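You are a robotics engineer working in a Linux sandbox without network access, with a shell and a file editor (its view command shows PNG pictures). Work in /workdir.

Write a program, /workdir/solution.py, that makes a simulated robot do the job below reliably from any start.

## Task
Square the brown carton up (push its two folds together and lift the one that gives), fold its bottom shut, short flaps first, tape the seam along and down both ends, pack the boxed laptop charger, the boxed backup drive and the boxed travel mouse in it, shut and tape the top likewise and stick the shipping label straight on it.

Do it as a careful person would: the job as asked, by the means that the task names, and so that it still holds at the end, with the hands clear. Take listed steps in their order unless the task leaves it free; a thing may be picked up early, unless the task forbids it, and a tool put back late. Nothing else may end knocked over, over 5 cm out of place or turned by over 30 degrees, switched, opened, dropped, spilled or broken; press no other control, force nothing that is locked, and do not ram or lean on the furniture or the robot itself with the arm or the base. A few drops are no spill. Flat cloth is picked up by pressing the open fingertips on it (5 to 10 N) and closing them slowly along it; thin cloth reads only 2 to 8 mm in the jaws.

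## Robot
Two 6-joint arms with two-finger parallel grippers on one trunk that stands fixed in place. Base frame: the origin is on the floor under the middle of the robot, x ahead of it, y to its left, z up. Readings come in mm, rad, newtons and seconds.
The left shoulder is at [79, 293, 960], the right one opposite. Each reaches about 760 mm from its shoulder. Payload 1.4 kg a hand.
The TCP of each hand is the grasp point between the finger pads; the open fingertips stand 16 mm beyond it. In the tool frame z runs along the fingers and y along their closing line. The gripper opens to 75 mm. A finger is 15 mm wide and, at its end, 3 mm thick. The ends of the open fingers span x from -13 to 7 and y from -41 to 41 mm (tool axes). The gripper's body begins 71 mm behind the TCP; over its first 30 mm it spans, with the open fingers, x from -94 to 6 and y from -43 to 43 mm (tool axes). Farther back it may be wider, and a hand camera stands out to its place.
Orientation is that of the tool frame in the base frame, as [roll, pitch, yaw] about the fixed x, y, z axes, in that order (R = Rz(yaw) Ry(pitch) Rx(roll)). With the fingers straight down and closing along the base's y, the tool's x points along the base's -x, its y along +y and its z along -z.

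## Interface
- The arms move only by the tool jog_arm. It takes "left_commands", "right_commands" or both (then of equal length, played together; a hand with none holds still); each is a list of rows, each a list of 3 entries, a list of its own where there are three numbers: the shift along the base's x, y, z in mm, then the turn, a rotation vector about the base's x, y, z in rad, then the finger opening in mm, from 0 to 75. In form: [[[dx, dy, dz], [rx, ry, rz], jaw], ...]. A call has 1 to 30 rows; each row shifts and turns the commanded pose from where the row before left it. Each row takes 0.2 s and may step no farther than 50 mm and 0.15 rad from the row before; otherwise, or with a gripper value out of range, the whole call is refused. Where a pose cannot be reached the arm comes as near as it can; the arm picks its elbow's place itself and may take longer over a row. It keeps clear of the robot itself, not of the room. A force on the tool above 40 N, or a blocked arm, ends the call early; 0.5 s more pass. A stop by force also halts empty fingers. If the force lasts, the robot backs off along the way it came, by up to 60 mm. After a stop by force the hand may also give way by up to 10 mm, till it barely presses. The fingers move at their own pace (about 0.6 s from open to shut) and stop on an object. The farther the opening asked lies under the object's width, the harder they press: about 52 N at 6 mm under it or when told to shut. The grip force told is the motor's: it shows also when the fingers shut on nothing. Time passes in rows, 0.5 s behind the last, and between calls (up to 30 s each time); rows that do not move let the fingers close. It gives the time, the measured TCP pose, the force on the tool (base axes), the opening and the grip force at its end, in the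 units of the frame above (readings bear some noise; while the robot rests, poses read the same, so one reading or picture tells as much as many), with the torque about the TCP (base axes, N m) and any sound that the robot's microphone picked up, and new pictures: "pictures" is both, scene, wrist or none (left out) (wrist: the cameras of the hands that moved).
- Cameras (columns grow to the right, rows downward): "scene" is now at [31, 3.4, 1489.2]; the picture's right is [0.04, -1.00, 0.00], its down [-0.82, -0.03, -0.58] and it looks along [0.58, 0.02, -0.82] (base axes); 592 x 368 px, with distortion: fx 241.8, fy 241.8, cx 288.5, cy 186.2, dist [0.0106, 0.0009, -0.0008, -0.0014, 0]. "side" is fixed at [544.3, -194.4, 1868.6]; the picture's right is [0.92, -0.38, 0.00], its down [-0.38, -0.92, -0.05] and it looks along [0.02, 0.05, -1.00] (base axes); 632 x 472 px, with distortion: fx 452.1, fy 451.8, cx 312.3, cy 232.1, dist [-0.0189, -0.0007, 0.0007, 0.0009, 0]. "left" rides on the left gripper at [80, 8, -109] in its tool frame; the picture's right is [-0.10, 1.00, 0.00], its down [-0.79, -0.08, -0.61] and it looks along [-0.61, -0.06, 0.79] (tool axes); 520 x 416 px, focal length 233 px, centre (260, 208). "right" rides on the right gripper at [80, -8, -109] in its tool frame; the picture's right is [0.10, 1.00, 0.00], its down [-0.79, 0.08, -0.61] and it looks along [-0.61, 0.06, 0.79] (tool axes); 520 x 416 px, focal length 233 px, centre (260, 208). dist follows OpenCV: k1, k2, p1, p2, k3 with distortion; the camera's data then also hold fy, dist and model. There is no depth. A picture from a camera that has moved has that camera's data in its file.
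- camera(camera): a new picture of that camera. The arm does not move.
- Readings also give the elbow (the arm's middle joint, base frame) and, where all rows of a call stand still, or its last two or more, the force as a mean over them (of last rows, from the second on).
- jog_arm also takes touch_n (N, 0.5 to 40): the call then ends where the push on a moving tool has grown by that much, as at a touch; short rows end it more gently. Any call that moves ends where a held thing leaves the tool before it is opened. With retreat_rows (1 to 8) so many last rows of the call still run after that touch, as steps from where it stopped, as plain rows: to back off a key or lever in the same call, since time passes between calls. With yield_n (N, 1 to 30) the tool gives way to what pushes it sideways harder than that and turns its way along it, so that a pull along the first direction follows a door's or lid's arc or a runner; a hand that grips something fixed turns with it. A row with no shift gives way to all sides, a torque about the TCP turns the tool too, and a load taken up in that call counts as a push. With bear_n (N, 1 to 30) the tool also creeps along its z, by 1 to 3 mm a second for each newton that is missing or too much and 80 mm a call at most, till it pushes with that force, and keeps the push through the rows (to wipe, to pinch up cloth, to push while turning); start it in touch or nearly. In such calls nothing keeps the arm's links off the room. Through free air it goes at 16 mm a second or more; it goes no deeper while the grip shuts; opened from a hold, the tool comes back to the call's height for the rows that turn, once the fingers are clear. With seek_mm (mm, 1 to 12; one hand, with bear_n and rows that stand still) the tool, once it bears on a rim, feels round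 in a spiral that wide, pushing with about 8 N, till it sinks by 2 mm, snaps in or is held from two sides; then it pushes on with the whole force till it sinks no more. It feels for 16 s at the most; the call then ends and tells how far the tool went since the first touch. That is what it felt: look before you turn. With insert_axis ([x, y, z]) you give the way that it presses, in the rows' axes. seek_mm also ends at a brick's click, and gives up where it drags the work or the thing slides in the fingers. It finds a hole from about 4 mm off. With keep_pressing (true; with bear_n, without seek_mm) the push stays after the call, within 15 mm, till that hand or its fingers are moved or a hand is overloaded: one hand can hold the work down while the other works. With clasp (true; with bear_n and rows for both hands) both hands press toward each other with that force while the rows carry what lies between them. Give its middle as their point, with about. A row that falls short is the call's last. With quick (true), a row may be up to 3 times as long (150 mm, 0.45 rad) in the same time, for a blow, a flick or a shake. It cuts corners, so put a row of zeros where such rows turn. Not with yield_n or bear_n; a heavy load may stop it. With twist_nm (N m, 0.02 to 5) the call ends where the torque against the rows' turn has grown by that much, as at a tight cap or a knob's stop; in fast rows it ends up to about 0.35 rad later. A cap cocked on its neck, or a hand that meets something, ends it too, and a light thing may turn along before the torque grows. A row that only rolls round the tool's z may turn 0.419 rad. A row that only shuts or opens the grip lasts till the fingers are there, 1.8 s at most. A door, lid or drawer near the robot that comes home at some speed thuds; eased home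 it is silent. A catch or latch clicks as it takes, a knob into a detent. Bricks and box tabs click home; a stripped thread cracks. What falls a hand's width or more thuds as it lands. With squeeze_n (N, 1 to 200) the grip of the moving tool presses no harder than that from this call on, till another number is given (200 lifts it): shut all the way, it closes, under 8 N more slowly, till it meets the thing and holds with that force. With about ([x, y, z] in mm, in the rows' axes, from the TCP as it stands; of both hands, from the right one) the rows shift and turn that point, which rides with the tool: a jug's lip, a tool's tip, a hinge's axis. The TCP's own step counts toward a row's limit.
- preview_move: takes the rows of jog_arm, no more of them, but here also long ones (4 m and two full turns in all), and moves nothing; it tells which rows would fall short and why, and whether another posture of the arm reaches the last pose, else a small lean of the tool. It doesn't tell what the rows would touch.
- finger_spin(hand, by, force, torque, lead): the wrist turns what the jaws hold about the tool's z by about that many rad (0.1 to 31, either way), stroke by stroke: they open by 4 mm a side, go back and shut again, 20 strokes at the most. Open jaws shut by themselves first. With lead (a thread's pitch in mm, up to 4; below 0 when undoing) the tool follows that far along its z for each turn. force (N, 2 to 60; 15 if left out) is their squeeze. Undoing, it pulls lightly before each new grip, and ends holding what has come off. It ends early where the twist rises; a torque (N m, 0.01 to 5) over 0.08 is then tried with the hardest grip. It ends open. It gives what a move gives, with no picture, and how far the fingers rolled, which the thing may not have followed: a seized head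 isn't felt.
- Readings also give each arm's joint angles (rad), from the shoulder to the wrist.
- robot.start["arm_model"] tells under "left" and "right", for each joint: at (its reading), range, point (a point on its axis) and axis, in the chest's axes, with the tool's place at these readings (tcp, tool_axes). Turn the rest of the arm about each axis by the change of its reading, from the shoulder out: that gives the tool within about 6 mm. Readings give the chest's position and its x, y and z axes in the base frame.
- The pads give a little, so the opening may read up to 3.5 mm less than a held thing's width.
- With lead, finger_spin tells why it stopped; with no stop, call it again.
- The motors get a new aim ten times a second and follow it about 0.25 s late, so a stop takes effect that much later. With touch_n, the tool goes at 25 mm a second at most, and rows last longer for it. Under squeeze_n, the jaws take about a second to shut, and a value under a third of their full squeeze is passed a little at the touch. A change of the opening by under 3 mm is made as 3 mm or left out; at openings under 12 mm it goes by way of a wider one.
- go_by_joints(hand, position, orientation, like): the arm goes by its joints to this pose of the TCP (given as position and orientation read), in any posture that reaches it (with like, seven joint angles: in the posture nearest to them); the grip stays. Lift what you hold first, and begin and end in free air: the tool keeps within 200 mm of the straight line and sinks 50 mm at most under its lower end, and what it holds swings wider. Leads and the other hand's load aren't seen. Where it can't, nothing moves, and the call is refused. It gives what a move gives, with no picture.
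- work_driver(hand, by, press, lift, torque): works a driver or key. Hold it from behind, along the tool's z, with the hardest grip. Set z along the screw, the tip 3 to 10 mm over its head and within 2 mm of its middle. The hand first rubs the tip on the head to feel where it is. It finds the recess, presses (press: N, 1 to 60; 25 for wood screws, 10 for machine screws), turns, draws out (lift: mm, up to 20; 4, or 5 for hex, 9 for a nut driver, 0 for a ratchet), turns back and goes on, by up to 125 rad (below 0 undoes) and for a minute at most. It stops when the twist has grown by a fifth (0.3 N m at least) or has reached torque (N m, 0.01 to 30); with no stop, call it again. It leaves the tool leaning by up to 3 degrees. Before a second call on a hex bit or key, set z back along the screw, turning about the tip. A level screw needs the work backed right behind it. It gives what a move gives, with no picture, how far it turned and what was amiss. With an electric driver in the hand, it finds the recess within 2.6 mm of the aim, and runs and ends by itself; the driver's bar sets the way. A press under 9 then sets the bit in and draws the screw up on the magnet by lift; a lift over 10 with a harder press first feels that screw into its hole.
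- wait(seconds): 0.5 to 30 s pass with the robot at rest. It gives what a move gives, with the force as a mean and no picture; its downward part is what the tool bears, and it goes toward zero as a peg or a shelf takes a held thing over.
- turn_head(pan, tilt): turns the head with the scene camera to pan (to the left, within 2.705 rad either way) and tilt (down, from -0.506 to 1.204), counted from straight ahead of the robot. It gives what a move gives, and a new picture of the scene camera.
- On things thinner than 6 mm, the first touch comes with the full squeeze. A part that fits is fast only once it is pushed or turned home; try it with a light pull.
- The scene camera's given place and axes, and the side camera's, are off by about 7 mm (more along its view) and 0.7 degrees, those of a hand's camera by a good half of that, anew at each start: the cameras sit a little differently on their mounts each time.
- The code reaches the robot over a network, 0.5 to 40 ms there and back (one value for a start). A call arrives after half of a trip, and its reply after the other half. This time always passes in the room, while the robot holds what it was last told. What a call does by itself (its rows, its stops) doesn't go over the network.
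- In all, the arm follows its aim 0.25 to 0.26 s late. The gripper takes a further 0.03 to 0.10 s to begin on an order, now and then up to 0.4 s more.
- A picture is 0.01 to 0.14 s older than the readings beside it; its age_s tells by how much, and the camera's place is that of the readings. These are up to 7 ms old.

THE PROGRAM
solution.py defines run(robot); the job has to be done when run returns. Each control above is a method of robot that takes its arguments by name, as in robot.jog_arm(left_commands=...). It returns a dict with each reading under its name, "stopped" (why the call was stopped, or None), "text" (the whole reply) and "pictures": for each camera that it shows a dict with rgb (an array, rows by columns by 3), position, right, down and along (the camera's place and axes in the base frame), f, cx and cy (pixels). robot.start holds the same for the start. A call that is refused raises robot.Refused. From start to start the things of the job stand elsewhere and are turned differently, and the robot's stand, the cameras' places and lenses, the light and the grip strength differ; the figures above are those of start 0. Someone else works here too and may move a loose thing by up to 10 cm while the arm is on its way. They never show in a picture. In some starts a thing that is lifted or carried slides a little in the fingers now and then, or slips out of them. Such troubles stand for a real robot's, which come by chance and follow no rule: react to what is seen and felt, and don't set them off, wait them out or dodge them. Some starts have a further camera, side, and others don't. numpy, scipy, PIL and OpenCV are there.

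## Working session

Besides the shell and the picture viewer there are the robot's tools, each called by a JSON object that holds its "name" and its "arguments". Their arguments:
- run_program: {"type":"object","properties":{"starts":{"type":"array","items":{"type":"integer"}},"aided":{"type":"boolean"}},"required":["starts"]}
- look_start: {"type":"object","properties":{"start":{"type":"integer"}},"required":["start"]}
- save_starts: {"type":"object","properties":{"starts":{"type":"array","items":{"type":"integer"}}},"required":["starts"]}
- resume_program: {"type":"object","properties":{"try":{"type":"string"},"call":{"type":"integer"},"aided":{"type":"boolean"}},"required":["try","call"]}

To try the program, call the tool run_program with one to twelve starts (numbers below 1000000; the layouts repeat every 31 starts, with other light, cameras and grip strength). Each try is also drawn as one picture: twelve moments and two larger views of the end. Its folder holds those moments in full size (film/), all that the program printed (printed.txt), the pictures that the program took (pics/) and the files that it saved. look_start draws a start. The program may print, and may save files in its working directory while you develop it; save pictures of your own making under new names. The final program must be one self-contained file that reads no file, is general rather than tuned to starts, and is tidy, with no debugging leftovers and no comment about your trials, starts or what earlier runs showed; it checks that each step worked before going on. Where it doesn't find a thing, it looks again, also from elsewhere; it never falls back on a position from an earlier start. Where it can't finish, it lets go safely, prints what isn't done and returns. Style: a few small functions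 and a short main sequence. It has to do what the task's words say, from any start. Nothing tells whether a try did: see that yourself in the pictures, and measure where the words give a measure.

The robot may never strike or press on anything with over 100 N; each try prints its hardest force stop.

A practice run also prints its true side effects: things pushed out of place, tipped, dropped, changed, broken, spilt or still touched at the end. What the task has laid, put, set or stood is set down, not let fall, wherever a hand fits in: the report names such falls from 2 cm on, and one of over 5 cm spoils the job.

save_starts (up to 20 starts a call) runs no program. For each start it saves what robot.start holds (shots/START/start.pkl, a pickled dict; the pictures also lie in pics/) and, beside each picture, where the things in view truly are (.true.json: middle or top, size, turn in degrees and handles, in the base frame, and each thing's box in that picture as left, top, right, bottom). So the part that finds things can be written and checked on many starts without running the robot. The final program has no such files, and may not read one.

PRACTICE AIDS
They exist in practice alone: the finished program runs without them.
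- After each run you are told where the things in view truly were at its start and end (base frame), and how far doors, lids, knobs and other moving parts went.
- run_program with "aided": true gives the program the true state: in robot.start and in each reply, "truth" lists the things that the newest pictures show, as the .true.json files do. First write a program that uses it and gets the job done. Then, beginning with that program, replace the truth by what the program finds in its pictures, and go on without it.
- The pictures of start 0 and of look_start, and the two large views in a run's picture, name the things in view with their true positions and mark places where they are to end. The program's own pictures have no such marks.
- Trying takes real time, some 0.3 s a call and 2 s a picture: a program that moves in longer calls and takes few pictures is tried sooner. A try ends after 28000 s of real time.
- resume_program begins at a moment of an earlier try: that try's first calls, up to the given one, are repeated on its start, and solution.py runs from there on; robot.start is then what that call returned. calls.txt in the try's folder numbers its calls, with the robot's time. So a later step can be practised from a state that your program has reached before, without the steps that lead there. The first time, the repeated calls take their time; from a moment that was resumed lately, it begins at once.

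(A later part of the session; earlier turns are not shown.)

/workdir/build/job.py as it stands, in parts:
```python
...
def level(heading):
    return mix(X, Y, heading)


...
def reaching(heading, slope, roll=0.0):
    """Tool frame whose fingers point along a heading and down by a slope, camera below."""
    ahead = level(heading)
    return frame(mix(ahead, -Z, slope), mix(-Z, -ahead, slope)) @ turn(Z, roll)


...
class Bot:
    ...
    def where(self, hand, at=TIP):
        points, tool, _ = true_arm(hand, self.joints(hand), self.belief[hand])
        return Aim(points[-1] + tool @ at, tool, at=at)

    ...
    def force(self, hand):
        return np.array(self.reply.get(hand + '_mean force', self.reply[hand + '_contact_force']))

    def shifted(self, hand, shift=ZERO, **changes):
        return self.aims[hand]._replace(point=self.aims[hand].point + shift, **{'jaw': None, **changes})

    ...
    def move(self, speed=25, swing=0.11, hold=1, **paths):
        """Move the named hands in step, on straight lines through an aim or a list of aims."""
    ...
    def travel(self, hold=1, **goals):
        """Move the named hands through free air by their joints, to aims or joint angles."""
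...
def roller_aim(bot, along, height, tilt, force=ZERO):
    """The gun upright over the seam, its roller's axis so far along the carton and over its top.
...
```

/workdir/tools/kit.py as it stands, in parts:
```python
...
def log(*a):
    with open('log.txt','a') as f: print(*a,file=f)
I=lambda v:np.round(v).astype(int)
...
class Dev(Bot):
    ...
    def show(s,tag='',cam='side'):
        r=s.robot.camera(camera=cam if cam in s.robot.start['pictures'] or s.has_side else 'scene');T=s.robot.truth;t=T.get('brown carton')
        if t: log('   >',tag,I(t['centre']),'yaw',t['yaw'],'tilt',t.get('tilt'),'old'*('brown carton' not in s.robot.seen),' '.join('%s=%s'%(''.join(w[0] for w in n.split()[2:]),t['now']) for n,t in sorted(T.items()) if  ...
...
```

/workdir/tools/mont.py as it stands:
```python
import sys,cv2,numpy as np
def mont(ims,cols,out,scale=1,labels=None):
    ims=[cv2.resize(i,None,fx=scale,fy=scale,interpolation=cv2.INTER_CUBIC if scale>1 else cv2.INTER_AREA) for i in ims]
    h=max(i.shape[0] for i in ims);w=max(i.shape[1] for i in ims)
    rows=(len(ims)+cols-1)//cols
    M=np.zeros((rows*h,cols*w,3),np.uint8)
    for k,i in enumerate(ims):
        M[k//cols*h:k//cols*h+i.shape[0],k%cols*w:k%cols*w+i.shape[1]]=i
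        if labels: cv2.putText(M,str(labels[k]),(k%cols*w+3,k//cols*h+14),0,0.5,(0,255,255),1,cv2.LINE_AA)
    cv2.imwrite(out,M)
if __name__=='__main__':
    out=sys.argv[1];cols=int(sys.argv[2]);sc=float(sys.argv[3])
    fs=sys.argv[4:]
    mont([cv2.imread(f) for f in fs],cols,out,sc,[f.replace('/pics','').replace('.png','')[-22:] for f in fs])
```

```bash
cd /workdir && cat src/10_base.py src/30_things.py src/50_survey.py
```

```text
"""Square up a flat carton, shut and tape its bottom, pack it, shut and tape its top, label it.

Lengths are in mm, forces in N, angles in degrees (joint angles and rotation vectors in rad).
"""
from collections import namedtuple
from functools import partial
from itertools import cycle

import cv2
import numpy as np
from scipy.spatial.distance import cdist
from scipy.spatial.transform import Rotation

X, Y, Z = np.eye(3)
ZERO = np.zeros(3)
HANDS = ('left', 'right')
CAMERAS = ('scene', *HANDS)
BENCH, ROOM_LEFT = 740.0, 480.0


class Trouble(Exception):
    """A step did not work."""


# ---------------------------------------------------------------- geometry

def unit(v):
    return np.asarray(v, float) / np.linalg.norm(v)


def rot(vector):
    return cv2.Rodrigues(np.asarray(vector, float))[0]


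def rotvec(matrix):
    return Rotation.from_matrix(matrix).as_rotvec()


def turn(axis, degrees):
    return rot(np.asarray(axis) * np.radians(degrees))


def mix(a, b, degrees):
    """Direction a, swung by an angle toward the perpendicular direction b."""
    return a * np.cos(np.radians(degrees)) + b * np.sin(np.radians(degrees))


def level(heading):
    return mix(X, Y, heading)


def heading_of(v):
    return np.degrees(np.arctan2(v[1], v[0]))


def wrap(degrees, period=360):
    return (degrees + period / 2) % period - period / 2


def on_bench(p, height=0.0):
    return np.array([p[0], p[1], BENCH + height])


def frame(fingers, camera_side):
    """Tool frame with the fingers along one direction and the camera toward another."""
    z = unit(fingers)
    x = unit(camera_side - z * (z @ camera_side))
    return np.column_stack([x, np.cross(z, x), z])


def reaching(heading, slope, roll=0.0):
    """Tool frame whose fingers point along a heading and down by a slope, camera below."""
    ahead = level(heading)
    return frame(mix(ahead, -Z, slope), mix(-Z, -ahead, slope)) @ turn(Z, roll)


# ---------------------------------------------------------------- the arms' build

JOINT_MIN = np.array([-2.583, -1.536, 0.035, -1.536, 0.035, -2.059])
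JOINT_MAX = np.array([3.019, 2.059, 3.054, 1.536, 3.107, 2.059])
STIFFNESS = np.array([330e3, 400e3, 280e3, 14e3, 12e3, 10e3])
LINKS = np.array([[0, 0, 0], [20, 0, 0], [20, 0, 264], [265, 0, 324], [339, 0, 324],
                  [374.3, 0, 324], [505.3, 0, 280.0]])
LINK_WEIGHTS, FLEX = [0, 0, 12, 5, 4.5, 8, 3], 1.05e-6
SIDE = {'left': 1, 'right': -1}
TIP = np.array([-3, 0, 16.0])


def shoulder(hand):
    return np.array([60, 300 * SIDE[hand], 960.0])


def forward(hand, joints):
    """Points on the six joint axes and the TCP, the tool frame, and the axes."""
    side = SIDE[hand]
    points = LINKS + shoulder(hand)
    axes = np.array([-side * Z, Y, Y, Y, side * Z, -side * X])
    tool = np.column_stack([-Z, Y, X])
    for j, angle in enumerate(joints - np.array([0, 0, np.pi / 2, 0, np.pi / 2, 0])):
        step = rot(axes[j] * angle)
        points[j + 1:] = points[j] + (points[j + 1:] - points[j]) @ step.T
        axes[j + 1:] = axes[j + 1:] @ step.T
        tool = step @ tool
    return points, tool, axes


def inverse(hand, tcp, tool):
    """Joint angles for a pose, and the room (degrees, or mm / 2 of reach) left to the limits."""
    side = SIDE[hand]
    wrist = tcp - tool @ [44, 0, 166.3] - shoulder(hand)
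    swing = np.arctan2(wrist[1], wrist[0])
    local = rot(-swing * Z) @ tool
    pitch = np.arctan2(-local[2, 2], local[0, 2])
    pitch += 2 * np.pi * (pitch < -2)
    yaw = np.arcsin(np.clip(local[1, 2], -1, 1))
    out = np.hypot(wrist[0], wrist[1]) - 20 - 74 * np.cos(pitch)
    up = wrist[2] + 74 * np.sin(pitch)
    upper, fore, span = 264, np.hypot(245, 60), np.hypot(out, up)
    bend = np.arccos(np.clip((span ** 2 + upper ** 2 - fore ** 2) / (2 * span * upper), -1, 1))
    lift = np.arctan2(out, up) - bend
    dip = np.arctan2(upper * np.cos(lift) - up, out - upper * np.sin(lift)) + np.arctan2(60, 245)
    rest = (rot(pitch * Y) @ rot(yaw * Z)).T @ local
    joints = np.array([-side * swing, lift, dip - lift + np.pi / 2, pitch - dip,
                       np.pi / 2 + side * yaw, -side * np.arctan2(rest[2, 1], rest[1, 1])])
    room = np.degrees(min((joints - JOINT_MIN).min(), (JOINT_MAX - joints).min()))
    return joints, min(room, (upper + fore - span) / 2)


def droop(hand, joints):
    """How far the links bend under their own weight, as joint angles."""
    points, _, axes = forward(hand, joints)
    moments = np.cross(points[None] - points[:6, None], -Z) * np.triu([LINK_WEIGHTS] * 6)[..., None]
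    return FLEX * (axes * moments.sum(1)).sum(1)


def true_arm(hand, joints, errors):
    """Like forward, for an arm whose errors are six joint offsets and a shift."""
    points, tool, axes = forward(hand, joints + errors[:6] + droop(hand, joints))
    return points + errors[6:9], tool, axes


# ---------------------------------------------------------------- the things' shapes

ITEMS = {'charger': ('blue', 120, 55, 34), 'drive': ('green', 100, 52, 24), 'mouse': ('orange', 95, 56, 36)}
LONG, SHORT, FLAP, BOARD = 210.0, 150.0, 76.0, 3.5
WALL = 91.0
UPSIDE_DOWN, UPRIGHT = WALL + FLAP, WALL + BOARD


def placed(pose):
    """Origin on the bench and the two level axes of a pose [x, y, turn, ...]."""
    return on_bench(pose), level(pose[2]), level(pose[2] + 90)


def mat_shape(pose):
    origin, u, v = placed(pose)
    return [slab('mat', origin, 179.7 * u, 179.7 * v, 0.1 * Z)]


def item_shape(name, pose):
    colour, length, width, height = ITEMS[name]
    origin, u, v = placed(pose)
    return [slab(colour, origin, (length - 0.7) / 2 * u, (width - 0.7) / 2 * v, (height - 0.5) * Z)]


def creases(pose):
    """The four creases of the lying carton [x, y, turn, opening]: the low fold first, the high third."""
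    origin, u, _ = placed(pose)
    low, up = origin - LONG / 2 * u + BOARD * Z, SHORT * mix(u, Z, pose[3])
    return [low, low + LONG * u, low + LONG * u + up, low + up]


def tube_shape(pose):
    """The carton lying on a long wall; its bottom flaps point toward -v."""
    v, corners, solids = placed(pose)[2], creases(pose), []
    for k, (a, b) in enumerate(zip(corners, corners[1:] + corners[:1])):
        along, half = unit(b - a), WALL / 2 - 4 * (k % 2)
        skin = BOARD * np.cross(v, along)
        solids.append(slab('card', (a + b) / 2, (b - a) / 2, half * v, skin))
        solids.append(slab('card', (a + b) / 2, (b - a) / 2 - 3 * along, (half + FLAP) * v, skin))
    return solids


def flat_shape(pose):
    return tube_shape([*pose[:3], 2])


def hinges(rim, pose):
    """Middle, half length and inward direction of the upper hinges of the standing carton.

    The pose is [x, y, turn, skew, then the four flaps' angles]; turn is the heading of its
    left end, and the hinges come in the order left, right, near, far.
    """
    middle, along, across = on_bench(pose, rim), level(pose[2]), level(pose[2] - 90 + pose[3])
    ends = [(middle + side * (LONG + BOARD) / 2 * along - 4 * Z, SHORT / 2 * across, side * np.cross(across, Z))
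            for side in (1, -1)]
    return ends + [(middle - side * (SHORT + BOARD) / 2 * across, LONG / 2 * along, side * np.cross(along, Z))
                   for side in (1, -1)]


def box_shape(rim, pose):
    solids = []
    for (middle, half, inward), angle in zip(hinges(rim, pose), pose[4:]):
        drop, flap = (middle[2] - BENCH) / 2 * Z, FLAP / 2 * mix(Z, inward, angle)
        skin = BOARD * mix(-inward, Z, angle)
        solids.append(slab('card', middle - drop + BOARD / 2 * inward, half, drop, -BOARD * inward))
        solids.append(slab('card', middle + flap - skin / 2, half - 3 * unit(half), flap, skin))
    return solids


def gun_shape(pose):
    """The tape gun on its side, about the roll's middle; u runs from the handle to the roller."""
    origin, u, v = placed(pose)
    ring = np.array([mix(u, v, angle) for angle in range(0, 360, 20)])
    return [prism('tape', origin + 4 * Z + 54 * ring, 50 * Z), prism('red', origin + 53 * Z + 38.3 * ring, 2 * Z),
            slab('red', origin - 127 * u - 26.5 * v + 14 * Z, 64 * u, 10.5 * v, 30 * Z)]


def feeder_shape(pose):
    """The label feeder and the label on it, about the label's middle; u runs across the label."""
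    origin, u, v = placed(pose)
    return [slab('dark', origin + 26 * v, 60 * u, 59 * v, 74 * Z),
            slab('white', origin + 75 * Z, 38.5 * u, 57.5 * v, 0.1 * Z)]


# ---------------------------------------------------------------- finding things

LOOKOUTS = {
    'left': [[-0.03, 0.17, 2.35, -0.34, 1.0, -1.58], [0.64, 0.64, 1.41, 0.59, 0.81, -1.64],
             [0.65, 1.04, 0.84, 0.46, 1.23, 0.03], [1.21, 0.63, 1.3, 1.11, 2.16, -1.3],
             [0.98, 1.06, 0.77, 0.91, 2.31, -1.88], [1.0, 1.0, 0.81, 1.01, 2.31, 1.01],
             [0.66, 0.42, 1.81, 0.23, 1.72, 1.69], [0.4, -0.5, 2.54, 0.35, 1.58, 0.11],
             [0.03, 0.64, 1.8, 1.19, 0.57, 1.04]],
    'right': [[0.24, 0.37, 1.76, 0.7, 1.55, 0.54], [0.57, 1.12, 0.78, 1.3, 0.82, 0.99],
              [0.09, 0.38, 1.93, 0.4, 0.84, 1.42], [0.79, 0.51, 1.96, -0.41, 2.04, 1.45],
              [-0.49, -0.04, 2.5, -0.18, 1.44, 0.9], [-0.36, -0.24, 2.64, 0.09, 0.91, -0.82],
              [0.2, 0.77, 1.14, 1.11, 0.85, -1.86], [-0.37, 0.2, 1.89, 1.07, 1.54, -1.78],
              [0.94, 0.85, 1.26, 0.44, 2.17, -1.37]]}


def look_around(bot):
    """Pictures from the head, and from each hand in postures that span its joints."""
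    bot.travel(left=REST, right=REST)
    views = [bot.snap('scene')]
    for hand in HANDS:
        for joints in LOOKOUTS[hand]:
            bot.travel(hold=2, **{hand: np.array(joints)})
            views.append(bot.snap(hand))
        bot.travel(**{hand: REST})
    return views


SOUGHT = {
    'mat': (mat_shape, 0, range(-45, 45, 3)),
    'carton': (flat_shape, 8, range(-150, 30, 3)),
    'gun': (gun_shape, 48, range(-180, 180, 6)),
    'feeder': (feeder_shape, 75, range(-174, 0, 6)),
    **{name: (partial(item_shape, name), size[3] - 4, range(0, 180, 6)) for name, size in ITEMS.items()}}


def find(bot, views, name):
    """Search the pictures for a thing, and believe it to be where it shows best."""
    shape, height, turns = SOUGHT[name]
    pose, score = search(views, shape, height, turns)
    bot.belief.set(name, pose, [10, 10, 6], shape)
    return score


def survey(bot, views):
    for camera in CAMERAS:
        bot.bench_colours[camera] = np.median([v.bench_colour() for v in views if v.camera == camera], 0)
    for view in views:
        view.classify(bot.bench_colours[view.camera])
    scores = {name: find(bot, views[:1], name) for name in ('mat', 'carton')}
    refine(bot.belief, views, (32, 24, 16, 10, 6), rough=True)
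    scores.update({name: find(bot, views, name) for name in ('gun', 'feeder', *ITEMS)})
    bot.belief.set('carton', [*bot.belief['carton'], 2], [10, 10, 6, 0.3], tube_shape)
    return scores, refine(bot.belief, views, (12, 8, 6, 4, 4))


def watch(bot, name, target, slack, distance=260):
    """Look at a thing that may have moved by about slack, from the head and both hands."""
    bot.belief.loosen(name, slack)
    for hand in HANDS:
        go(bot, hand, REST)
    views = [bot.snap('scene')]
    for hand in HANDS:
        go(bot, hand, choose(bot, hand, pointing_at(hand, target, distance), [obstacles(bot)],
                             [bot.where(other_hand(hand))])[0])
    bot.move(hold=1, **{hand: bot.shifted(hand) for hand in HANDS})
    views += [bot.snap(hand) for hand in HANDS]
    refine(bot.belief, views, (40, 28, 20, 14), [name], rough=True)
    return views, refine(bot.belief, views, (10, 6, 4, 4), ['mat', name])[name]


def glance(bot, cameras, name, slack, reaches=(16, 10, 6, 4)):
    """Correct the belief by pictures from where the hands are."""
    bot.belief.loosen(name, slack)
    return refine(bot.belief, [bot.snap(camera) for camera in cameras], reaches)[name]
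```

```bash
cd /workdir && cat src/62_square.py src/68_turn.py; cat solution.py
```

```text
# ---------------------------------------------------------------- squaring the carton up

def lower_tip(tool, jaw):
    return TIP - (jaw / 2 + 3) * Y * np.sign(tool[2, 1])


def toward_low_fold(pose, slope):
    """Frame of the right hand as it works on the high fold."""
    heading = min(pose[2] + 180, 72)
    return frame(mix(level(heading), -Z, slope), level(heading + 90))


def stop_low_fold(bot):
    """Stand the left fingertips on the bench, as a stop for the low fold."""
    pose = bot.belief['carton']
    _, u, v = placed(pose)
    tool = frame(mix(u, -Z, 55), -v)
    stop = Aim(on_bench(creases(pose)[0] - 11 * u), tool, 0, at=lower_tip(tool, 0))
    go(bot, 'left', stop._replace(point=stop.point + 70 * Z))
    bot.move(15, left=stop._replace(point=stop.point + 6 * Z))
    bot.move(5, left=stop._replace(force=-3 * Z))
    bot.move(left=stop._replace(force=6 * u - 16 * Z))


def crack(bot, push):
    """Push the high fold toward the stop with a finger's edge, and lift it till the carton gives."""
    pose = bot.belief['carton']
    u = level(pose[2])
    high, tool = creases(pose)[2], toward_low_fold(pose, 55)
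    under = lower_tip(tool, 0)
    edge, beside = 2 * TIP - under, on_bench(high + 18 * u)
    go(bot, 'right', Aim(beside + 70 * Z, tool, 0, at=under))
    bot.move(15, right=Aim(beside + 6 * Z, tool, at=under))
    bot.move(5, right=Aim(beside - 3 * Z, tool, None, -2 * Z, under))
    height = high[2] + 0.5 + bot.where('right', under).point[2] - BENCH
    for _ in range(4):
        bot.move(12, hold=0, right=Aim(high + 30 * u + Z, tool, at=edge))
        bot.move(7, right=[Aim(high + out * u, tool, at=edge) for out in (25, -15)])
        miss = bot.where('right', edge).point[2] - height
        if abs(miss) < 1.3:
            break
        high[2] -= 0.8 * miss
    for force in (7, push):
        start = bot.where('right', edge).point
        bot.move(right=Aim(start, tool, None, -force * u - Z, edge))
    for angle in (8, 14, 20, 26, 36, 46):
        given = np.linalg.norm(bot.where('right', edge).point - start + 360 * u) < 349
        if angle < 30 or given:
            point = start + SHORT * (mix(u, Z, angle) - mix(u, Z, 2))
            bot.move(8, right=Aim(point, tool, None, -(6 if given else push) * mix(u, Z, angle / 2.5), edge))
    bot.move(12, right=Aim(start + 8 * u + 25 * Z, tool, at=edge))
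    bot.move(right=Aim(start + 30 * u + 80 * Z, tool, 34, at=edge))
    bot.belief.mean[bot.belief.slots['carton'][3]] = 16 if given else 2
    glance(bot, ['right'], 'carton', [5, 5, 2, 6], (30, 20, 12, 6, 4))
    bot.note('cracked', given, bot.belief['carton'])
    return bot.belief['carton'][3] > 7


def fold_over(bot):
    """Fork the high fold and swing it up and well past square, so that it springs back to square."""
    pose = bot.belief['carton']
    u = level(pose[2])
    foot = creases(pose)[1]

    def fork(angle, force, out=0):
        slope = max(50, np.degrees(np.arccos(0.65 * np.sin(np.radians(angle)))) * (angle > 90))
        tool = toward_low_fold(pose, slope)
        point = foot + (153 - min(22, 4 + angle / 2)) * mix(u, Z, angle) + 2 * mix(-Z, u, angle)
        return Aim(point + out * u, tool, 34, force, lower_tip(tool, 28))
    bot.move(15, right=[fork(pose[3], ZERO, 25), fork(pose[3], ZERO), fork(pose[3], -5 * u)])
    bot.move(10, right=[fork(angle, -5 * u) for angle in np.linspace(pose[3], 75, 5)[1:]]
             + [fork(90, -4 * u - 8 * Z)])
    bot.move(left=bot.shifted('left', -6 * u + 4 * Z, force=ZERO))
    bot.move(left=bot.shifted('left', -70 * u + 100 * Z))
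    go(bot, 'left', REST)
    bot.move(10, right=[fork(angle, -2 * u - 12 * Z) for angle in (105, 120, 130, 140)])
    bot.show('over')
    bot.move(12, right=[fork(angle, -6 * Z) for angle in (125, 110, 95)] + [fork(88, ZERO)])
    bot.move(15, right=bot.shifted('right', 60 * u + 45 * Z))
    bot.belief.mean[bot.belief.slots['carton'][3]] = 87
    bot.note('tube', watch(bot, 'carton', on_bench(pose, 80), [10, 10, 5, 5])[1], bot.belief['carton'])


def tip_up(bot, place):
    """Lift the squared carton by its upper long bottom flap, and stand it on its top flaps."""
    pose = bot.belief['carton']
    ahead = placed(pose)[2]
    hinge = np.mean(creases(pose)[2:], 0) + BOARD / 2 * Z - WALL / 2 * ahead

    def pinch(hinge, ahead, slope, jaw=None):
        tool = frame(mix(ahead, -Z, slope), np.cross(ahead, Z))
        return Aim(hinge - 42 * tool[:, 2], tool, jaw, at=ZERO)
    go(bot, 'left', REST)
    go(bot, 'right', pinch(hinge - 85 * ahead + 30 * Z, ahead, 35, 75))
    bot.move(15, right=[pinch(hinge - back * ahead - down * Z, ahead, 32) for back, down in ((75, 12), (0, 12), (0, 0))])
    if not 0.7 < bot.grip('right', 0) < 8:
        bot.note('gap', bot.gap('right'))
    bot.move(12, right=pinch(hinge + 50 * Z + 10 * ahead, ahead, 55))
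    ahead = level(place[2] - 90)
    foot = on_bench(place) - 56 * ahead - 30 * level(place[2])
    bot.move(12, hold=2, right=pinch(foot + 244 * mix(Z, ahead, 8), ahead, 72))
    bot.move(8, right=[pinch(foot + 228 * mix(Z, ahead, angle), ahead, 72) for angle in (12, 23)])
    bot.grip('right', 30)
    bot.move(8, right=[pinch(foot + 228 * mix(Z, ahead, angle), ahead, 72) for angle in (32, 42)])
    bot.grip('right', 45)
    bot.move(15, right=bot.shifted('right', 70 * Z - 45 * ahead))
    bot.belief.set('carton', [*place, 0, 0, 0, 0, -5], [1] * 8, partial(box_shape, UPSIDE_DOWN))


# ---------------------------------------------------------------- turning the carton over

AXLE, CLASP = 114.0, 12.0


def roll_over(bot, place):
    """Clasp the carton by its ends and give it two quarter turns: the left hand drives, the right is a pivot."""
    pose, solids = bot.belief['carton'], bot.belief.solids('carton')
    along, axle, around = level(pose[2]), on_bench(pose, AXLE), obstacles(bot, ['carton'])
    reach = (LONG / 2 + BOARD) * along
    heights = AXLE, SHORT / 2 + BOARD, UPSIDE_DOWN + BOARD - AXLE

    def stages(k):
        return [(on_bench(pose if k == 0 and angle < 60 else place, height), 90 * k + angle) for angle, height
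                in ((0, heights[k]), (0, 150), (30, 155), (60, 155), (90, 150), (90, heights[k + 1]))]

    def scene(middle, angle):
        spin = turn(along, angle)
        return around + [(normals @ spin.T, offsets - normals @ axle + normals @ spin.T @ middle, True)
                         for normals, offsets in map(faces, solids)]

    def drive(k, lean, roll):
        tool = reaching(pose[2] + 180, 0, roll) @ turn(Y, lean)
        tip = TIP + 10 * np.sign(along @ tool[:, 0]) * -X
        return [Aim(middle + reach, turn(along, angle - 90 * k) @ tool, 60, at=tip) for middle, angle in stages(k)]

    def pivot(tool):
        tip = TIP + 10 * np.sign(along @ tool[:, 0]) * X
        return [Aim(middle - reach, tool, 0, at=tip) for k in (0, 1) for middle, _ in stages(k)]
    scenes = [[scene(*stage) for stage in stages(k)] for k in (0, 1)]
    rights = choose(bot, 'right', (pivot(tool) for tool in sorted(TOOLS, key=lambda tool: -along @ tool[:, 2])
                                   if along @ tool[:, 2] > 0.4), scenes[0] + scenes[1], enough=15)
    go(bot, 'right', rights[0]._replace(point=rights[0].point - 30 * along))
    for k in (0, 1):
        lefts = choose(bot, 'left', (drive(k, lean, roll) for lean in (15, 25, 35, 45) for roll in range(0, 100, 10)),
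                       scenes[k], enough=20)
        paths = {'left': lefts, 'right': rights[6 * k:6 * k + 6]}

        def both(step, off=0, push=0):
            return {hand: aims[step]._replace(point=aims[step].point + off * SIDE[hand] * along,
                                              force=-push * SIDE[hand] * along) for hand, aims in paths.items()}
        if k == 0:
            go(bot, 'left', both(0, 30)['left'])
        bot.move(12, **both(0, 20))
        bot.move(5, **both(0))
        bot.move(**both(0, 0, CLASP))
        for step in range(1, 6):
            bot.move(12, **both(step, 0, CLASP))
            bot.show()
        bot.move(**both(5))
        bot.move(10, **both(5, 20))
    bot.move(15, **{hand: bot.shifted(hand, 25 * SIDE[hand] * along + 60 * Z) for hand in HANDS})
    bot.belief.set('carton', [*place, pose[2], 0, 0, 0, 0, 0], [1] * 8, partial(box_shape, UPRIGHT))
import sys; sys.path.insert(0,'/workdir/tools')
from kit import *
@guard
def run(b):
    psi=b.belief['carton'][2];along=level(psi);b.note=lambda*a:None
    for hd,sl,ro,jaw in((180,65,0,0),(220,40,-45,0),(220,55,-90,0),(180,52,0,44),(180,40,90,0),(220,55,0,0)):
        b.move(15,left=b.shifted('left',60*Z,force=ZERO))
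        s=Aim(on_flap(b,FAR,90,24,40,2),reaching(psi-hd,sl,ro),jaw)
        b.travel(left=s._replace(point=s.point+60*Z));b.move(10,left=s);b.move(left=s._replace(force=-14*Z));p0=b.where('left').point
        for f in(3,5,6,7,8,9,10,11,12,14):
            a=roller_aim(b,-END_WALL,-58,18,f*along);b.move(right=a);w=b.where('right',a.at).point@along
            if f==3:w0=w
            if w-w0>9:break
        log('RES',(hd,sl,ro,jaw),'slid at',f,'by %.0f'%(w-w0),'L moved %.1f'%((b.where('left').point-p0)@along),I(b.force('left')))
        b.move(right=roller_aim(b,-END_WALL-15,-58,18));b.show()
        T=b.robot.truth['brown carton'];c=np.array(T['centre'][:2])+77*level(T['yaw']+90)[:2]
        b.belief.mean[b.belief.slots['carton'][:3]]=*c,T['yaw']+180
        b.move(left=b.shifted('left',-15*along));b.move(left=b.shifted('left',15*along));b.show()
        T=b.robot.truth['brown carton'];c=np.array(T['centre'][:2])+77*level(T['yaw']+90)[:2]
        b.belief.mean[b.belief.slots['carton'][:3]]=*c,T['yaw']+180
```

```bash
cd /workdir && cat tools/g1.py; tools/sol <<'EOF'
b.note=lambda*a:None
go(b,'left',REST);go(b,'right',REST)
for sl,ro,jaw in((40,0,0),(50,0,0),(57,0,0),(65,0,0),(50,0,44),(65,0,44),(40,-45,0),(50,-45,0),(60,-45,0),(40,90,0),(50,90,0),(60,90,0),(70,90,0),(50,-110,0)):
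    t=reaching(-10,sl,ro)
    c=np.array([[x,y,16] for x in(-13,7) for y in(-3-jaw/2,3+jaw/2)]);z=c@t[2];at=c[z<z.min()+.5].mean(0)
    s=Aim(np.array([470,-400,740.]),t,jaw,at=at)
    try:
        b.travel(right=s._replace(point=s.point+50*Z));b.move(10,right=s._replace(point=s.point-2*Z));b.move(right=s._replace(force=-12*Z));p0=b.where('right',at).point;o=[]
        for f in(2,4,6,8,10,12,14):
            b.move(right=s._replace(force=-12*Z+f*level(80)));d=(b.where('right',at).point-p0)@level(80);o.append(round(d))
            if d>14:break
        log('RES',(sl,ro,jaw),o,I(p0),I(b.force('right')))
        b.move(right=s._replace(force=-12*Z));b.move(right=s);b.move(right=s._replace(point=s.point+50*Z))
    except Trouble as e: log('RES',(sl,ro,jaw),e)
EOF
```

```text
import sys; sys.path.insert(0,'/workdir/tools')
from kit import *
import kit
from multiprocessing import Pool
def ev(a):
    psi,x,y=a;out=[]
    for rm in(167,94.5):
        b=dry('035');kit.log=lambda *a:None;E=[];b.note=lambda *w:E.append(w[2:] if len(sys.argv)>1 else w[2]) if w[0]=='ease' else None
        b.belief.set('carton',[x,y,psi,-16*(rm>100),0,0,0,-5],[1]*8,partial(box_shape,rm));b.travel(left=REST,right=REST)
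        try: shut_short_flaps(b);shut_long_flaps(b)
        except Trouble as e: pass
        out.append(E)
    return a,out
if __name__=='__main__':
    with Pool(2) as p:
        for r in p.imap(ev,[(psi,x,y) for psi in(120,130) for x in(430,470) for y in(-130,-170,-210)]):print(*r,flush=True)
```

{"name": "resume_program", "arguments": {"try": "063_start1", "call": 119, "aided": true}}

```text
start 1: the program ran to its end; ended at 480 s after 174 calls; force stops 1, the hardest at 40 N; side effects: none; picture: runs/087_start1/film.png
truly, at the start (base frame, mm): brown carton middle [450.0, -115.0, 742.0], turned -90.0 degrees; boxed laptop charger middle [350.0, 186.0, 757.0], turned 62.0 degrees; brown carton inside top [410.0, -115.0, 818.0], turned -90.0 degrees; boxed backup drive middle [489.0, 132.0, 752.0], turned -122.0 degrees; boxed travel mouse middle [402.0, 323.0, 758.0], turned 32.0 degrees; shipping label middle [614.0, 120.0, 815.0], turned -90.0 degrees; brown carton left bottom flap middle [370.0, -85.0, 748.0], turned to 0.0 degrees (shut 90.0, open 0.0); brown carton front bottom flap middle [366.0, -115.0, 742.0], turned to 0.0 degrees (shut 90.0, open 0.0); brown carton left wall middle [450.0, -85.0, 748.0], turned to 2.0 degrees (shut 90.0, open 0.0); brown carton back bottom flap middle [366.0, -265.0, 751.0], turned to 0.0 degrees (shut 90.0, open 0.0); brown carton back wall middle [450.0, -265.0, 751.0], turned to 178.0 degrees (shut 90.0, open 0.0); brown carton left top flap middle [530.0, -85.0, 748.0], turned to 0.0 degrees (shut 90.0, open 0.0); brown carton front top flap middle [534.0, -115.0, 742.0], turned to 0.0 degrees (shut 90.0, open 0.0); brown carton back top flap middle [534.0, -265.0, 751.0], turned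 to 0.0 degrees (shut 90.0, open 0.0); label feeder middle [640.0, 120.0, 777.0], turned -90.0 degrees
truly, at the end (base frame, mm): brown carton middle [378.0, -204.0, 861.0], turned -49.0 degrees; boxed laptop charger middle [350.0, 186.0, 757.0], turned 62.0 degrees; brown carton inside top [436.0, -154.0, 901.0], turned -49.0 degrees; boxed backup drive middle [489.0, 132.0, 752.0], turned -122.0 degrees; boxed travel mouse middle [402.0, 323.0, 758.0], turned 32.0 degrees; shipping label middle [614.0, 120.0, 815.0], turned -90.0 degrees; brown carton right top flap middle [518.0, -254.0, 782.0], turned to 0.2 degrees (shut 90.0, open 0.0); brown carton right wall middle [518.0, -254.0, 861.0], turned to 72.6 degrees (shut 90.0, open 0.0); red tape gun middle [393.0, -617.0, 769.0], turned 31.0 degrees; brown carton right bottom flap middle [518.0, -254.0, 941.0], turned to -0.0 degrees (shut 90.0, open 0.0); brown carton front top flap middle [379.0, -204.0, 778.0], turned to 1.4 degrees (shut 90.0, open 0.0); brown carton front bottom flap middle [378.0, -204.0, 945.0], turned to 0.0 degrees (shut 90.0, open 0.0); brown carton back top flap middle [519.0, -142.0, 778.0], turned to -0.2 degrees (shut 90.0, open 0.0); brown carton back wall middle [519.0, -142.0, 861.0], turned to 107.4 degrees (shut 90.0, open 0.0); brown carton back bottom flap middle [521.0, -140.0, 945.0], turned to -4.1 degrees (shut 90.0, open 0.0); brown carton left top flap middle [379.0, -92.0, 782.0], turned to -0.0 degrees (shut 90.0, open 0.0)
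truly, parts that move: brown carton left bottom flap turns from 90 (shut) to 0 (open) degrees: 0 at the start, 0 to 0 on the way, 0 at the end; brown carton front bottom flap turns from 90 (shut) to 0 (open) degrees: 0 at the start, 0 to 0 on the way, 0 at the end; brown carton left wall turns from 90 (shut) to 0 (open) degrees: 2 at the start, 2 to 72.6 on the way, 72.6 at the end; brown carton back bottom flap turns from 90 (shut) to 0 (open) degrees: 0 at the start, -4.1 to 0 on the way, -4.1 at the end; brown carton back wall turns from 90 (shut) to 0 (open) degrees: 178 at the start, 107.4 to 178 on the way, 107.4 at the end; brown carton left top flap turns from 90 (shut) to 0 (open) degrees: 0 at the start, 0 to 0 on the way, -0 at the end; brown carton front top flap turns from 90 (shut) to 0 (open) degrees: 0 at the start, 0 to 1.5 on the way, 1.4 at the end; brown carton back top flap turns from 90 (shut) to 0 (open) degrees: 0 at the start, -0.2 to 0 on the way, -0.2 at the end
```

```bash
cd /workdir && grep -h "RES\|FAIL" $(ls -d runs/* | tail -1)/log.txt
```

```text
RES (40, 0, 0) [1, 1, 2, 2, 2, 3, 3] [ 461 -398  736] [-19 -10  30]
RES (50, 0, 0) [2, 2, 3, 2, 3, 3, 3] [ 464 -398  737] [ -8 -11  19]
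RES (57, 0, 0) [2, 3, 2, 3, 3, 4, 5] [ 464 -400  737] [ -6 -15  15]
RES (65, 0, 0) [0, 1, 2, 2, 2, 2, 3] [ 468 -398  737] [ -2 -13  13]
RES (50, 0, 44) [2, 3, 2, 3, 3, 4, 4] [ 464 -400  737] [-7 -9 19]
RES (65, 0, 44) [1, 2, 2, 3, 3, 3, 5] [ 468 -398  738] [ -3 -11  13]
RES (40, -45, 0) stopped in row 7 (right hand): the force on the tool passed its limit at 40 N (the readings are from after the stop); the commanded pose is now the measured one
RES (50, -45, 0) [1, 1, 2, 2, 2, 4, 4] [ 464 -397  736] [ -8 -10  19]
RES (60, -45, 0) [1, 1, 1, 1, 1, 2, 4] [ 467 -396  738] [ -4 -12  14]
RES (40, 90, 0) [2, 3, 4, 3, 3, 4, 9] [ 466 -396  736] [ -4 -11  12]
RES (50, 90, 0) [1, 1, 2, 3, 3, 5, 6] [ 462 -394  735] [ -4 -11  12]
RES (60, 90, 0) [1, 1, 2, 3, 3, 3, 4] [ 462 -395  736] [ -6 -14  16]
RES (70, 90, 0) [1, 2, 3, 2, 3, 8, 12] [ 465 -397  737] [ -2 -11  12]
RES (50, -110, 0) [0, 3, 4, 4, 4, 4, 4] [ 463 -398  736] [-13  -6  24]
```

```bash
cd /workdir && cut -c1-200 runs/085*/log.txt | tail -32; cut -c1-200 runs/086*/log.txt | head -40
```

```text
go:788 407 r [ 346 -672  854] e [-2 -1  0] [-1  0  1] F [-1  2  1] g60 
   # gun fit 0.6145833333333334
take_gun:893 409 r [ 341 -668  770] e [-1  2  1] [0 1 1] F [0 0 0] g60 
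take_gun:894 411 r [ 342 -670  770] e [-1  1  1] [-1  0  0] F [ 1 -1  1] g22 
take_gun:898 412 r [ 339 -670  808] e [-3  0 -6] [0 1 0] F [ 0  0 -6] g22 
run:7 414 r [ 339 -671  884] e [-4 -1 -5] [0 0 0] F [ 0  0 -5] g22 
run:8 422 r [ 550 -317  943] e [-7  0 -6] [ 0  1 -1] F [ 0  0 -5] g22 
run:9 424 r [ 514 -268  848] e [-5  1 -3] [0 0 0] F [ 4 -2 -4] g22 
MARK at wall call 217 t 425.3
run:10 427 l [ 386 -126  910] e [5 3 1] [ 1 -2  0] F [ 0  0 21] g44 
   # -126.5 -58 miss [ 2 -2 -3] [-1  1  2] [0 0 0] [-3  1 -4] [-1  0 20] [ 0 28  1]
   # -120.5 -58 miss [ 1  0 -2] [0 1 3] [1 0 0] [-3  1 -5] [ 0  0 21] [ 1 28  0]
   > 2 [ 376 -211  861] yaw -52.0 tilt 90  bbf=89.2 fbf=90.3 lbf=90.0 lw=88.1 rbf=90.0 
   # -120.5 -58 miss [1 1 1] [0 0 3] [1 0 0] [-7  2 -3] [ 0  0 20] [ 1 28  0]
   > 4 [ 376 -211  861] yaw -52.0 tilt 90  bbf=89.1 fbf=90.3 lbf=90.0 lw=88.1 rbf=90.0 
   # -120.5 -58 miss [0 2 1] [ 0 -1  2] [1 0 0] [-4  0 -5] [ 0  0 20] [ 1 28  0]
   > 5 [ 376 -211  861] yaw -52.0 tilt 90  bbf=89.1 fbf=90.3 lbf=90.0 lw=88.1 rbf=90.0 
   # -120.5 -58 miss [1 1 2] [-1 -1  0] [2 0 0] [-8  1 -3] [-1  0 20] [ 1 28  0]
   > 6 [ 376 -211  861] yaw -52.0 tilt 90  bbf=89.1 fbf=90.3 lbf=90.0 lw=88.1 rbf=90.0 
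   # -120.5 -58 miss [10 -3 -1] [-6  1  1] [9 0 0] [-9  1 -4] [ 0  0 20] [ 1 28  0]
   > 7 [ 375 -206  861] yaw -50.0 tilt 90  bbf=89.1 fbf=90.3 lbf=90.0 lw=88.1 rbf=90.0 
   # -120.5 -58 miss [21 -3  2] [-13   3  -1] [24  0  0] [-9  2 -4] [-1 -1 21] [ 1 28  0]
FAILED Trouble('the roller has left its track') [('run', 13), ('to', 1240)]
   >  [ 363 -192  861] yaw -50.0 tilt 90  bbf=89.1 fbf=90.3 lbf=90.0 lw=88.1 rbf=90.0 
run:7 427 l [ 382 -129  968] e [ 1  0 -1] [ 0 -1  0] F [ 0  1 -1] g45 
run:9 431 l [432 -83 956] e [-25  23 -13] [1 0 0] F [1 0 0] g0 !!-13
run:9 433 l [445 -96 914] e [-13  10   5] [1 1 0] F [-2  3  6] g0 !!0
run:9 434 l [447 -93 910] e [-11  12   1] [1 1 0] F [-3  1 19] g0 !!0
run:11 435 r [ 520 -268  847] e [ 6 -5 -3] [-1 -2  0] F [ 4 -4 -2] g22 
run:11 436 r [ 520 -268  851] e [ 6 -5  0] [-1 -2  0] F [ 2 -5 -6] g22 
run:11 437 r [ 517 -265  848] e [ 3 -3 -2] [-1 -1  0] F [ 4 -7 -5] g22 
run:11 438 r [ 516 -265  851] e [ 1 -2  0] [ 0 -1  0] F [ 2 -6 -4] g22 
run:11 439 r [ 515 -264  852] e [ 1 -2  1] [ 0 -1  0] F [ 4 -7 -5] g22 
run:11 440 r [ 515 -264  852] e [ 1 -1  1] [ 0 -1  0] F [ 4 -6 -3] g22 
run:11 441 r [ 509 -259  850] e [-5  3 -1] [1 0 0] F [  6 -10  -2] g22 
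RES (180, 65, 0, 0) slid at 10 by 13 L moved -2.1 [-2  2 22]
run:15 443 r [ 515 -271  853] e [-8  3  2] [1 1 0] F [-3  2 -5] g22 
   >  [ 374 -207  861] yaw -57.0 tilt 90  bbf=90.3 btf=4.1 fbf=52.2 lbf=90.0 lw=87.4 rbf=90.0 
run:18 444 l [449 -97 924] e [-17  20  15] [ 0 -1  0] F [-5  5 33] g0 !!-7
  TROUBLE stopped in row 2 (left hand): the force on the tool passed its limit at 42 N (the readings are from  [] [array([ 455, -102,  934])]
FAILED Trouble('stopped in row 2 (left hand): the force on the tool passed its limit at 42 N (the readings are from after the stop); the commanded pose is no [('run', 18), ('move', 636), ('play', 25)]
   >  [ 375 -207  862] yaw -57.0 tilt 90  bbf=87.2 btf=4.2 fbf=52.2 lbf=89.4 lw=87.4 rbf=89.6 
```

```bash
cd /workdir && ls runs/085_start1 runs/085_start1/pics | head -40; grep -n "ease\|press_fla\|shut_long" runs/082_start1/log.txt | tail -8 | cut -c1-160; python3 tools/mont.py v/g.png 2 1 runs/085_start1/film/$(ls runs/085_start1/film | tail -1) $(ls runs/085_start1/pics/*side.png | tail -1)
```

```text
runs/085_start1:
calls.txt
film
film.png
log.txt
mark_425.3.pkl
pics
printed.txt
q.txt
solution.py

runs/085_start1/pics:
249_right.json
249_right.png
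262_side.json
262_side.png
264_side.json
264_side.png
266_side.json
266_side.png
268_side.json
268_side.png
270_side.json
270_side.png
272_side.json
272_side.png
54:shut_long:1183 351 r [ 486 -200  921] e [-5 -1  3] [0 1 0] F [-1  0  8] g0 
58:shut_long:1186 355 r [ 485 -201  909] e [-5 -1  0] [0 1 0] F [ 1  1 10] g0 
60:   # ease left 0 (-53, 30, -2)
68:shut_long:1189 379 l [ 352 -121  952] e [-1  1  1] [0 0 0] F [-1  1  2] g2 
71:   > released [ 376 -211  861] yaw -52.0 tilt 90  bbf=90.3 fbf=35.0 lbf=90.0 lw=88.1 rbf=90.0 
72:   # ease left 18 (-51, 40, 0)
75:press_fla:1126 390 l [ 382 -134  919] e [ 1 -5 10] [-1 -1  0] F [0 0 5] g45 
77:shut_long:1194 392 l [ 385 -130  914] e [ 3 -1  5] [-1 -2  0] F [ 0  0 13] g45 
```

View /workdir/v/g.png

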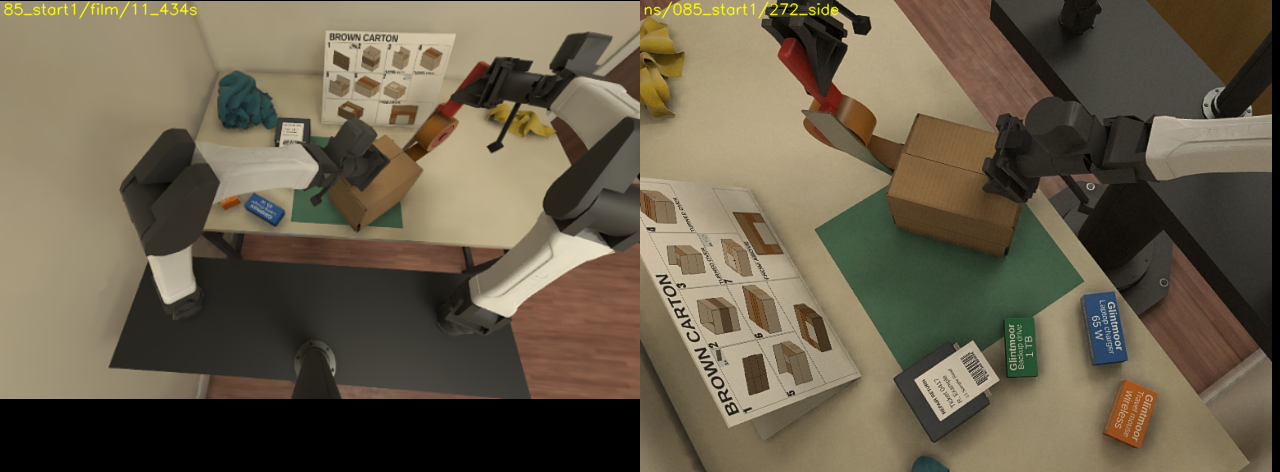

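```bash
cd /workdir && tools/sol <<'EOF'
psi=b.belief['carton'][2];along=level(psi);across=level(psi-90);b.note=lambda*a:None
b.move(right=roller_aim(b,-END_WALL-40,-58,18))
base=b.shifted('left')
for name,d in(('back',along),('fwd',-along),('across',across)):
    for N in(20,):
        b.move(left=base._replace(force=-N*Z));p0=b.where('left').point;b.show('0')
        for f in(4,7,10,13):
            b.move(left=base._replace(force=-N*Z+f*d));m=(b.where('left').point-p0)@d;log('RES',name,N,f,'%.1f'%m,I(b.force('left')));b.show()
            if m>8:break
        b.move(left=base._replace(force=-12*Z))
EOF
```

```text
(no output)
```

{"name": "resume_program", "arguments": {"try": "085_start1", "call": 217, "aided": true}}

```text
start 1: the program ran to its end; ended at 442 s after 26 calls; force stops 0; side effects: carton back bottom is still touched; carton front bottom is still touched; ct gun is still touched; picture: runs/088_start1/film.png
truly, at the start (base frame, mm): brown carton middle [450.0, -115.0, 742.0], turned -90.0 degrees; boxed laptop charger middle [350.0, 186.0, 757.0], turned 62.0 degrees; brown carton inside top [410.0, -115.0, 818.0], turned -90.0 degrees; boxed backup drive middle [489.0, 132.0, 752.0], turned -122.0 degrees; boxed travel mouse middle [402.0, 323.0, 758.0], turned 32.0 degrees; shipping label middle [614.0, 120.0, 815.0], turned -90.0 degrees; brown carton left bottom flap middle [370.0, -85.0, 748.0], turned to 0.0 degrees (shut 90.0, open 0.0); brown carton front bottom flap middle [366.0, -115.0, 742.0], turned to 0.0 degrees (shut 90.0, open 0.0); brown carton left wall middle [450.0, -85.0, 748.0], turned to 2.0 degrees (shut 90.0, open 0.0); brown carton back bottom flap middle [366.0, -265.0, 751.0], turned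 to 0.0 degrees (shut 90.0, open 0.0); brown carton back wall middle [450.0, -265.0, 751.0], turned to 178.0 degrees (shut 90.0, open 0.0); brown carton left top flap middle [530.0, -85.0, 748.0], turned to 0.0 degrees (shut 90.0, open 0.0); brown carton front top flap middle [534.0, -115.0, 742.0], turned to 0.0 degrees (shut 90.0, open 0.0); brown carton back top flap middle [534.0, -265.0, 751.0], turned to 0.0 degrees (shut 90.0, open 0.0); label feeder middle [640.0, 120.0, 777.0], turned -90.0 degrees
truly, at the end (base frame, mm): brown carton middle [376.0, -211.0, 861.0], turned -52.0 degrees; boxed laptop charger middle [350.0, 186.0, 757.0], turned 62.0 degrees; brown carton inside top [436.0, -164.0, 901.0], turned -52.0 degrees; boxed backup drive middle [489.0, 132.0, 752.0], turned -122.0 degrees; boxed travel mouse middle [402.0, 323.0, 758.0], turned 32.0 degrees; shipping label middle [614.0, 120.0, 815.0], turned -90.0 degrees; brown carton left bottom flap middle [394.0, -112.0, 903.0], turned to 90.0 degrees (shut 90.0, open 0.0); brown carton left wall middle [372.0, -81.0, 861.0], turned to 88.0 degrees (shut 90.0, open 0.0); brown carton back bottom flap middle [470.0, -144.0, 909.0], turned to 87.0 degrees (shut 90.0, open 0.0); brown carton front bottom flap middle [406.0, -188.0, 907.0], turned to 90.3 degrees (shut 90.0, open 0.0); red tape gun middle [591.0, -366.0, 974.0], turned 124.0 degrees; brown carton back wall middle [500.0, -120.0, 861.0], turned to 92.0 degrees (shut 90.0, open 0.0); brown carton left top flap middle [372.0, -81.0, 782.0], turned to -0.0 degrees (shut 90.0, open 0.0); brown carton right bottom flap middle [481.0, -219.0, 903.0], turned to 90.0 degrees (shut 90.0, open 0.0); brown carton back top flap middle [499.0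, -121.0, 778.0], turned to 0.9 degrees (shut 90.0, open 0.0); brown carton front top flap middle [376.0, -211.0, 778.0], turned to 0.1 degrees (shut 90.0, open 0.0)
truly, parts that move: brown carton left bottom flap turns from 90 (shut) to 0 (open) degrees: 0 at the start, 0 to 90 on the way, 90 at the end; brown carton front bottom flap turns from 90 (shut) to 0 (open) degrees: 0 at the start, 0 to 90.3 on the way, 90.3 at the end; brown carton left wall turns from 90 (shut) to 0 (open) degrees: 2 at the start, 2 to 88.1 on the way, 88 at the end; brown carton back bottom flap turns from 90 (shut) to 0 (open) degrees: 0 at the start, 0 to 89.6 on the way, 87 at the end; brown carton back wall turns from 90 (shut) to 0 (open) degrees: 178 at the start, 91.9 to 178 on the way, 92 at the end; brown carton left top flap turns from 90 (shut) to 0 (open) degrees: 0 at the start, 0 to 0 on the way, -0 at the end; brown carton front top flap turns from 90 (shut) to 0 (open) degrees: 0 at the start, -0.3 to 0.1 on the way, 0.1 at the end; brown carton back top flap turns from 90 (shut) to 0 (open) degrees: 0 at the start, 0 to 1.2 on the way, 0.9 at the end
```

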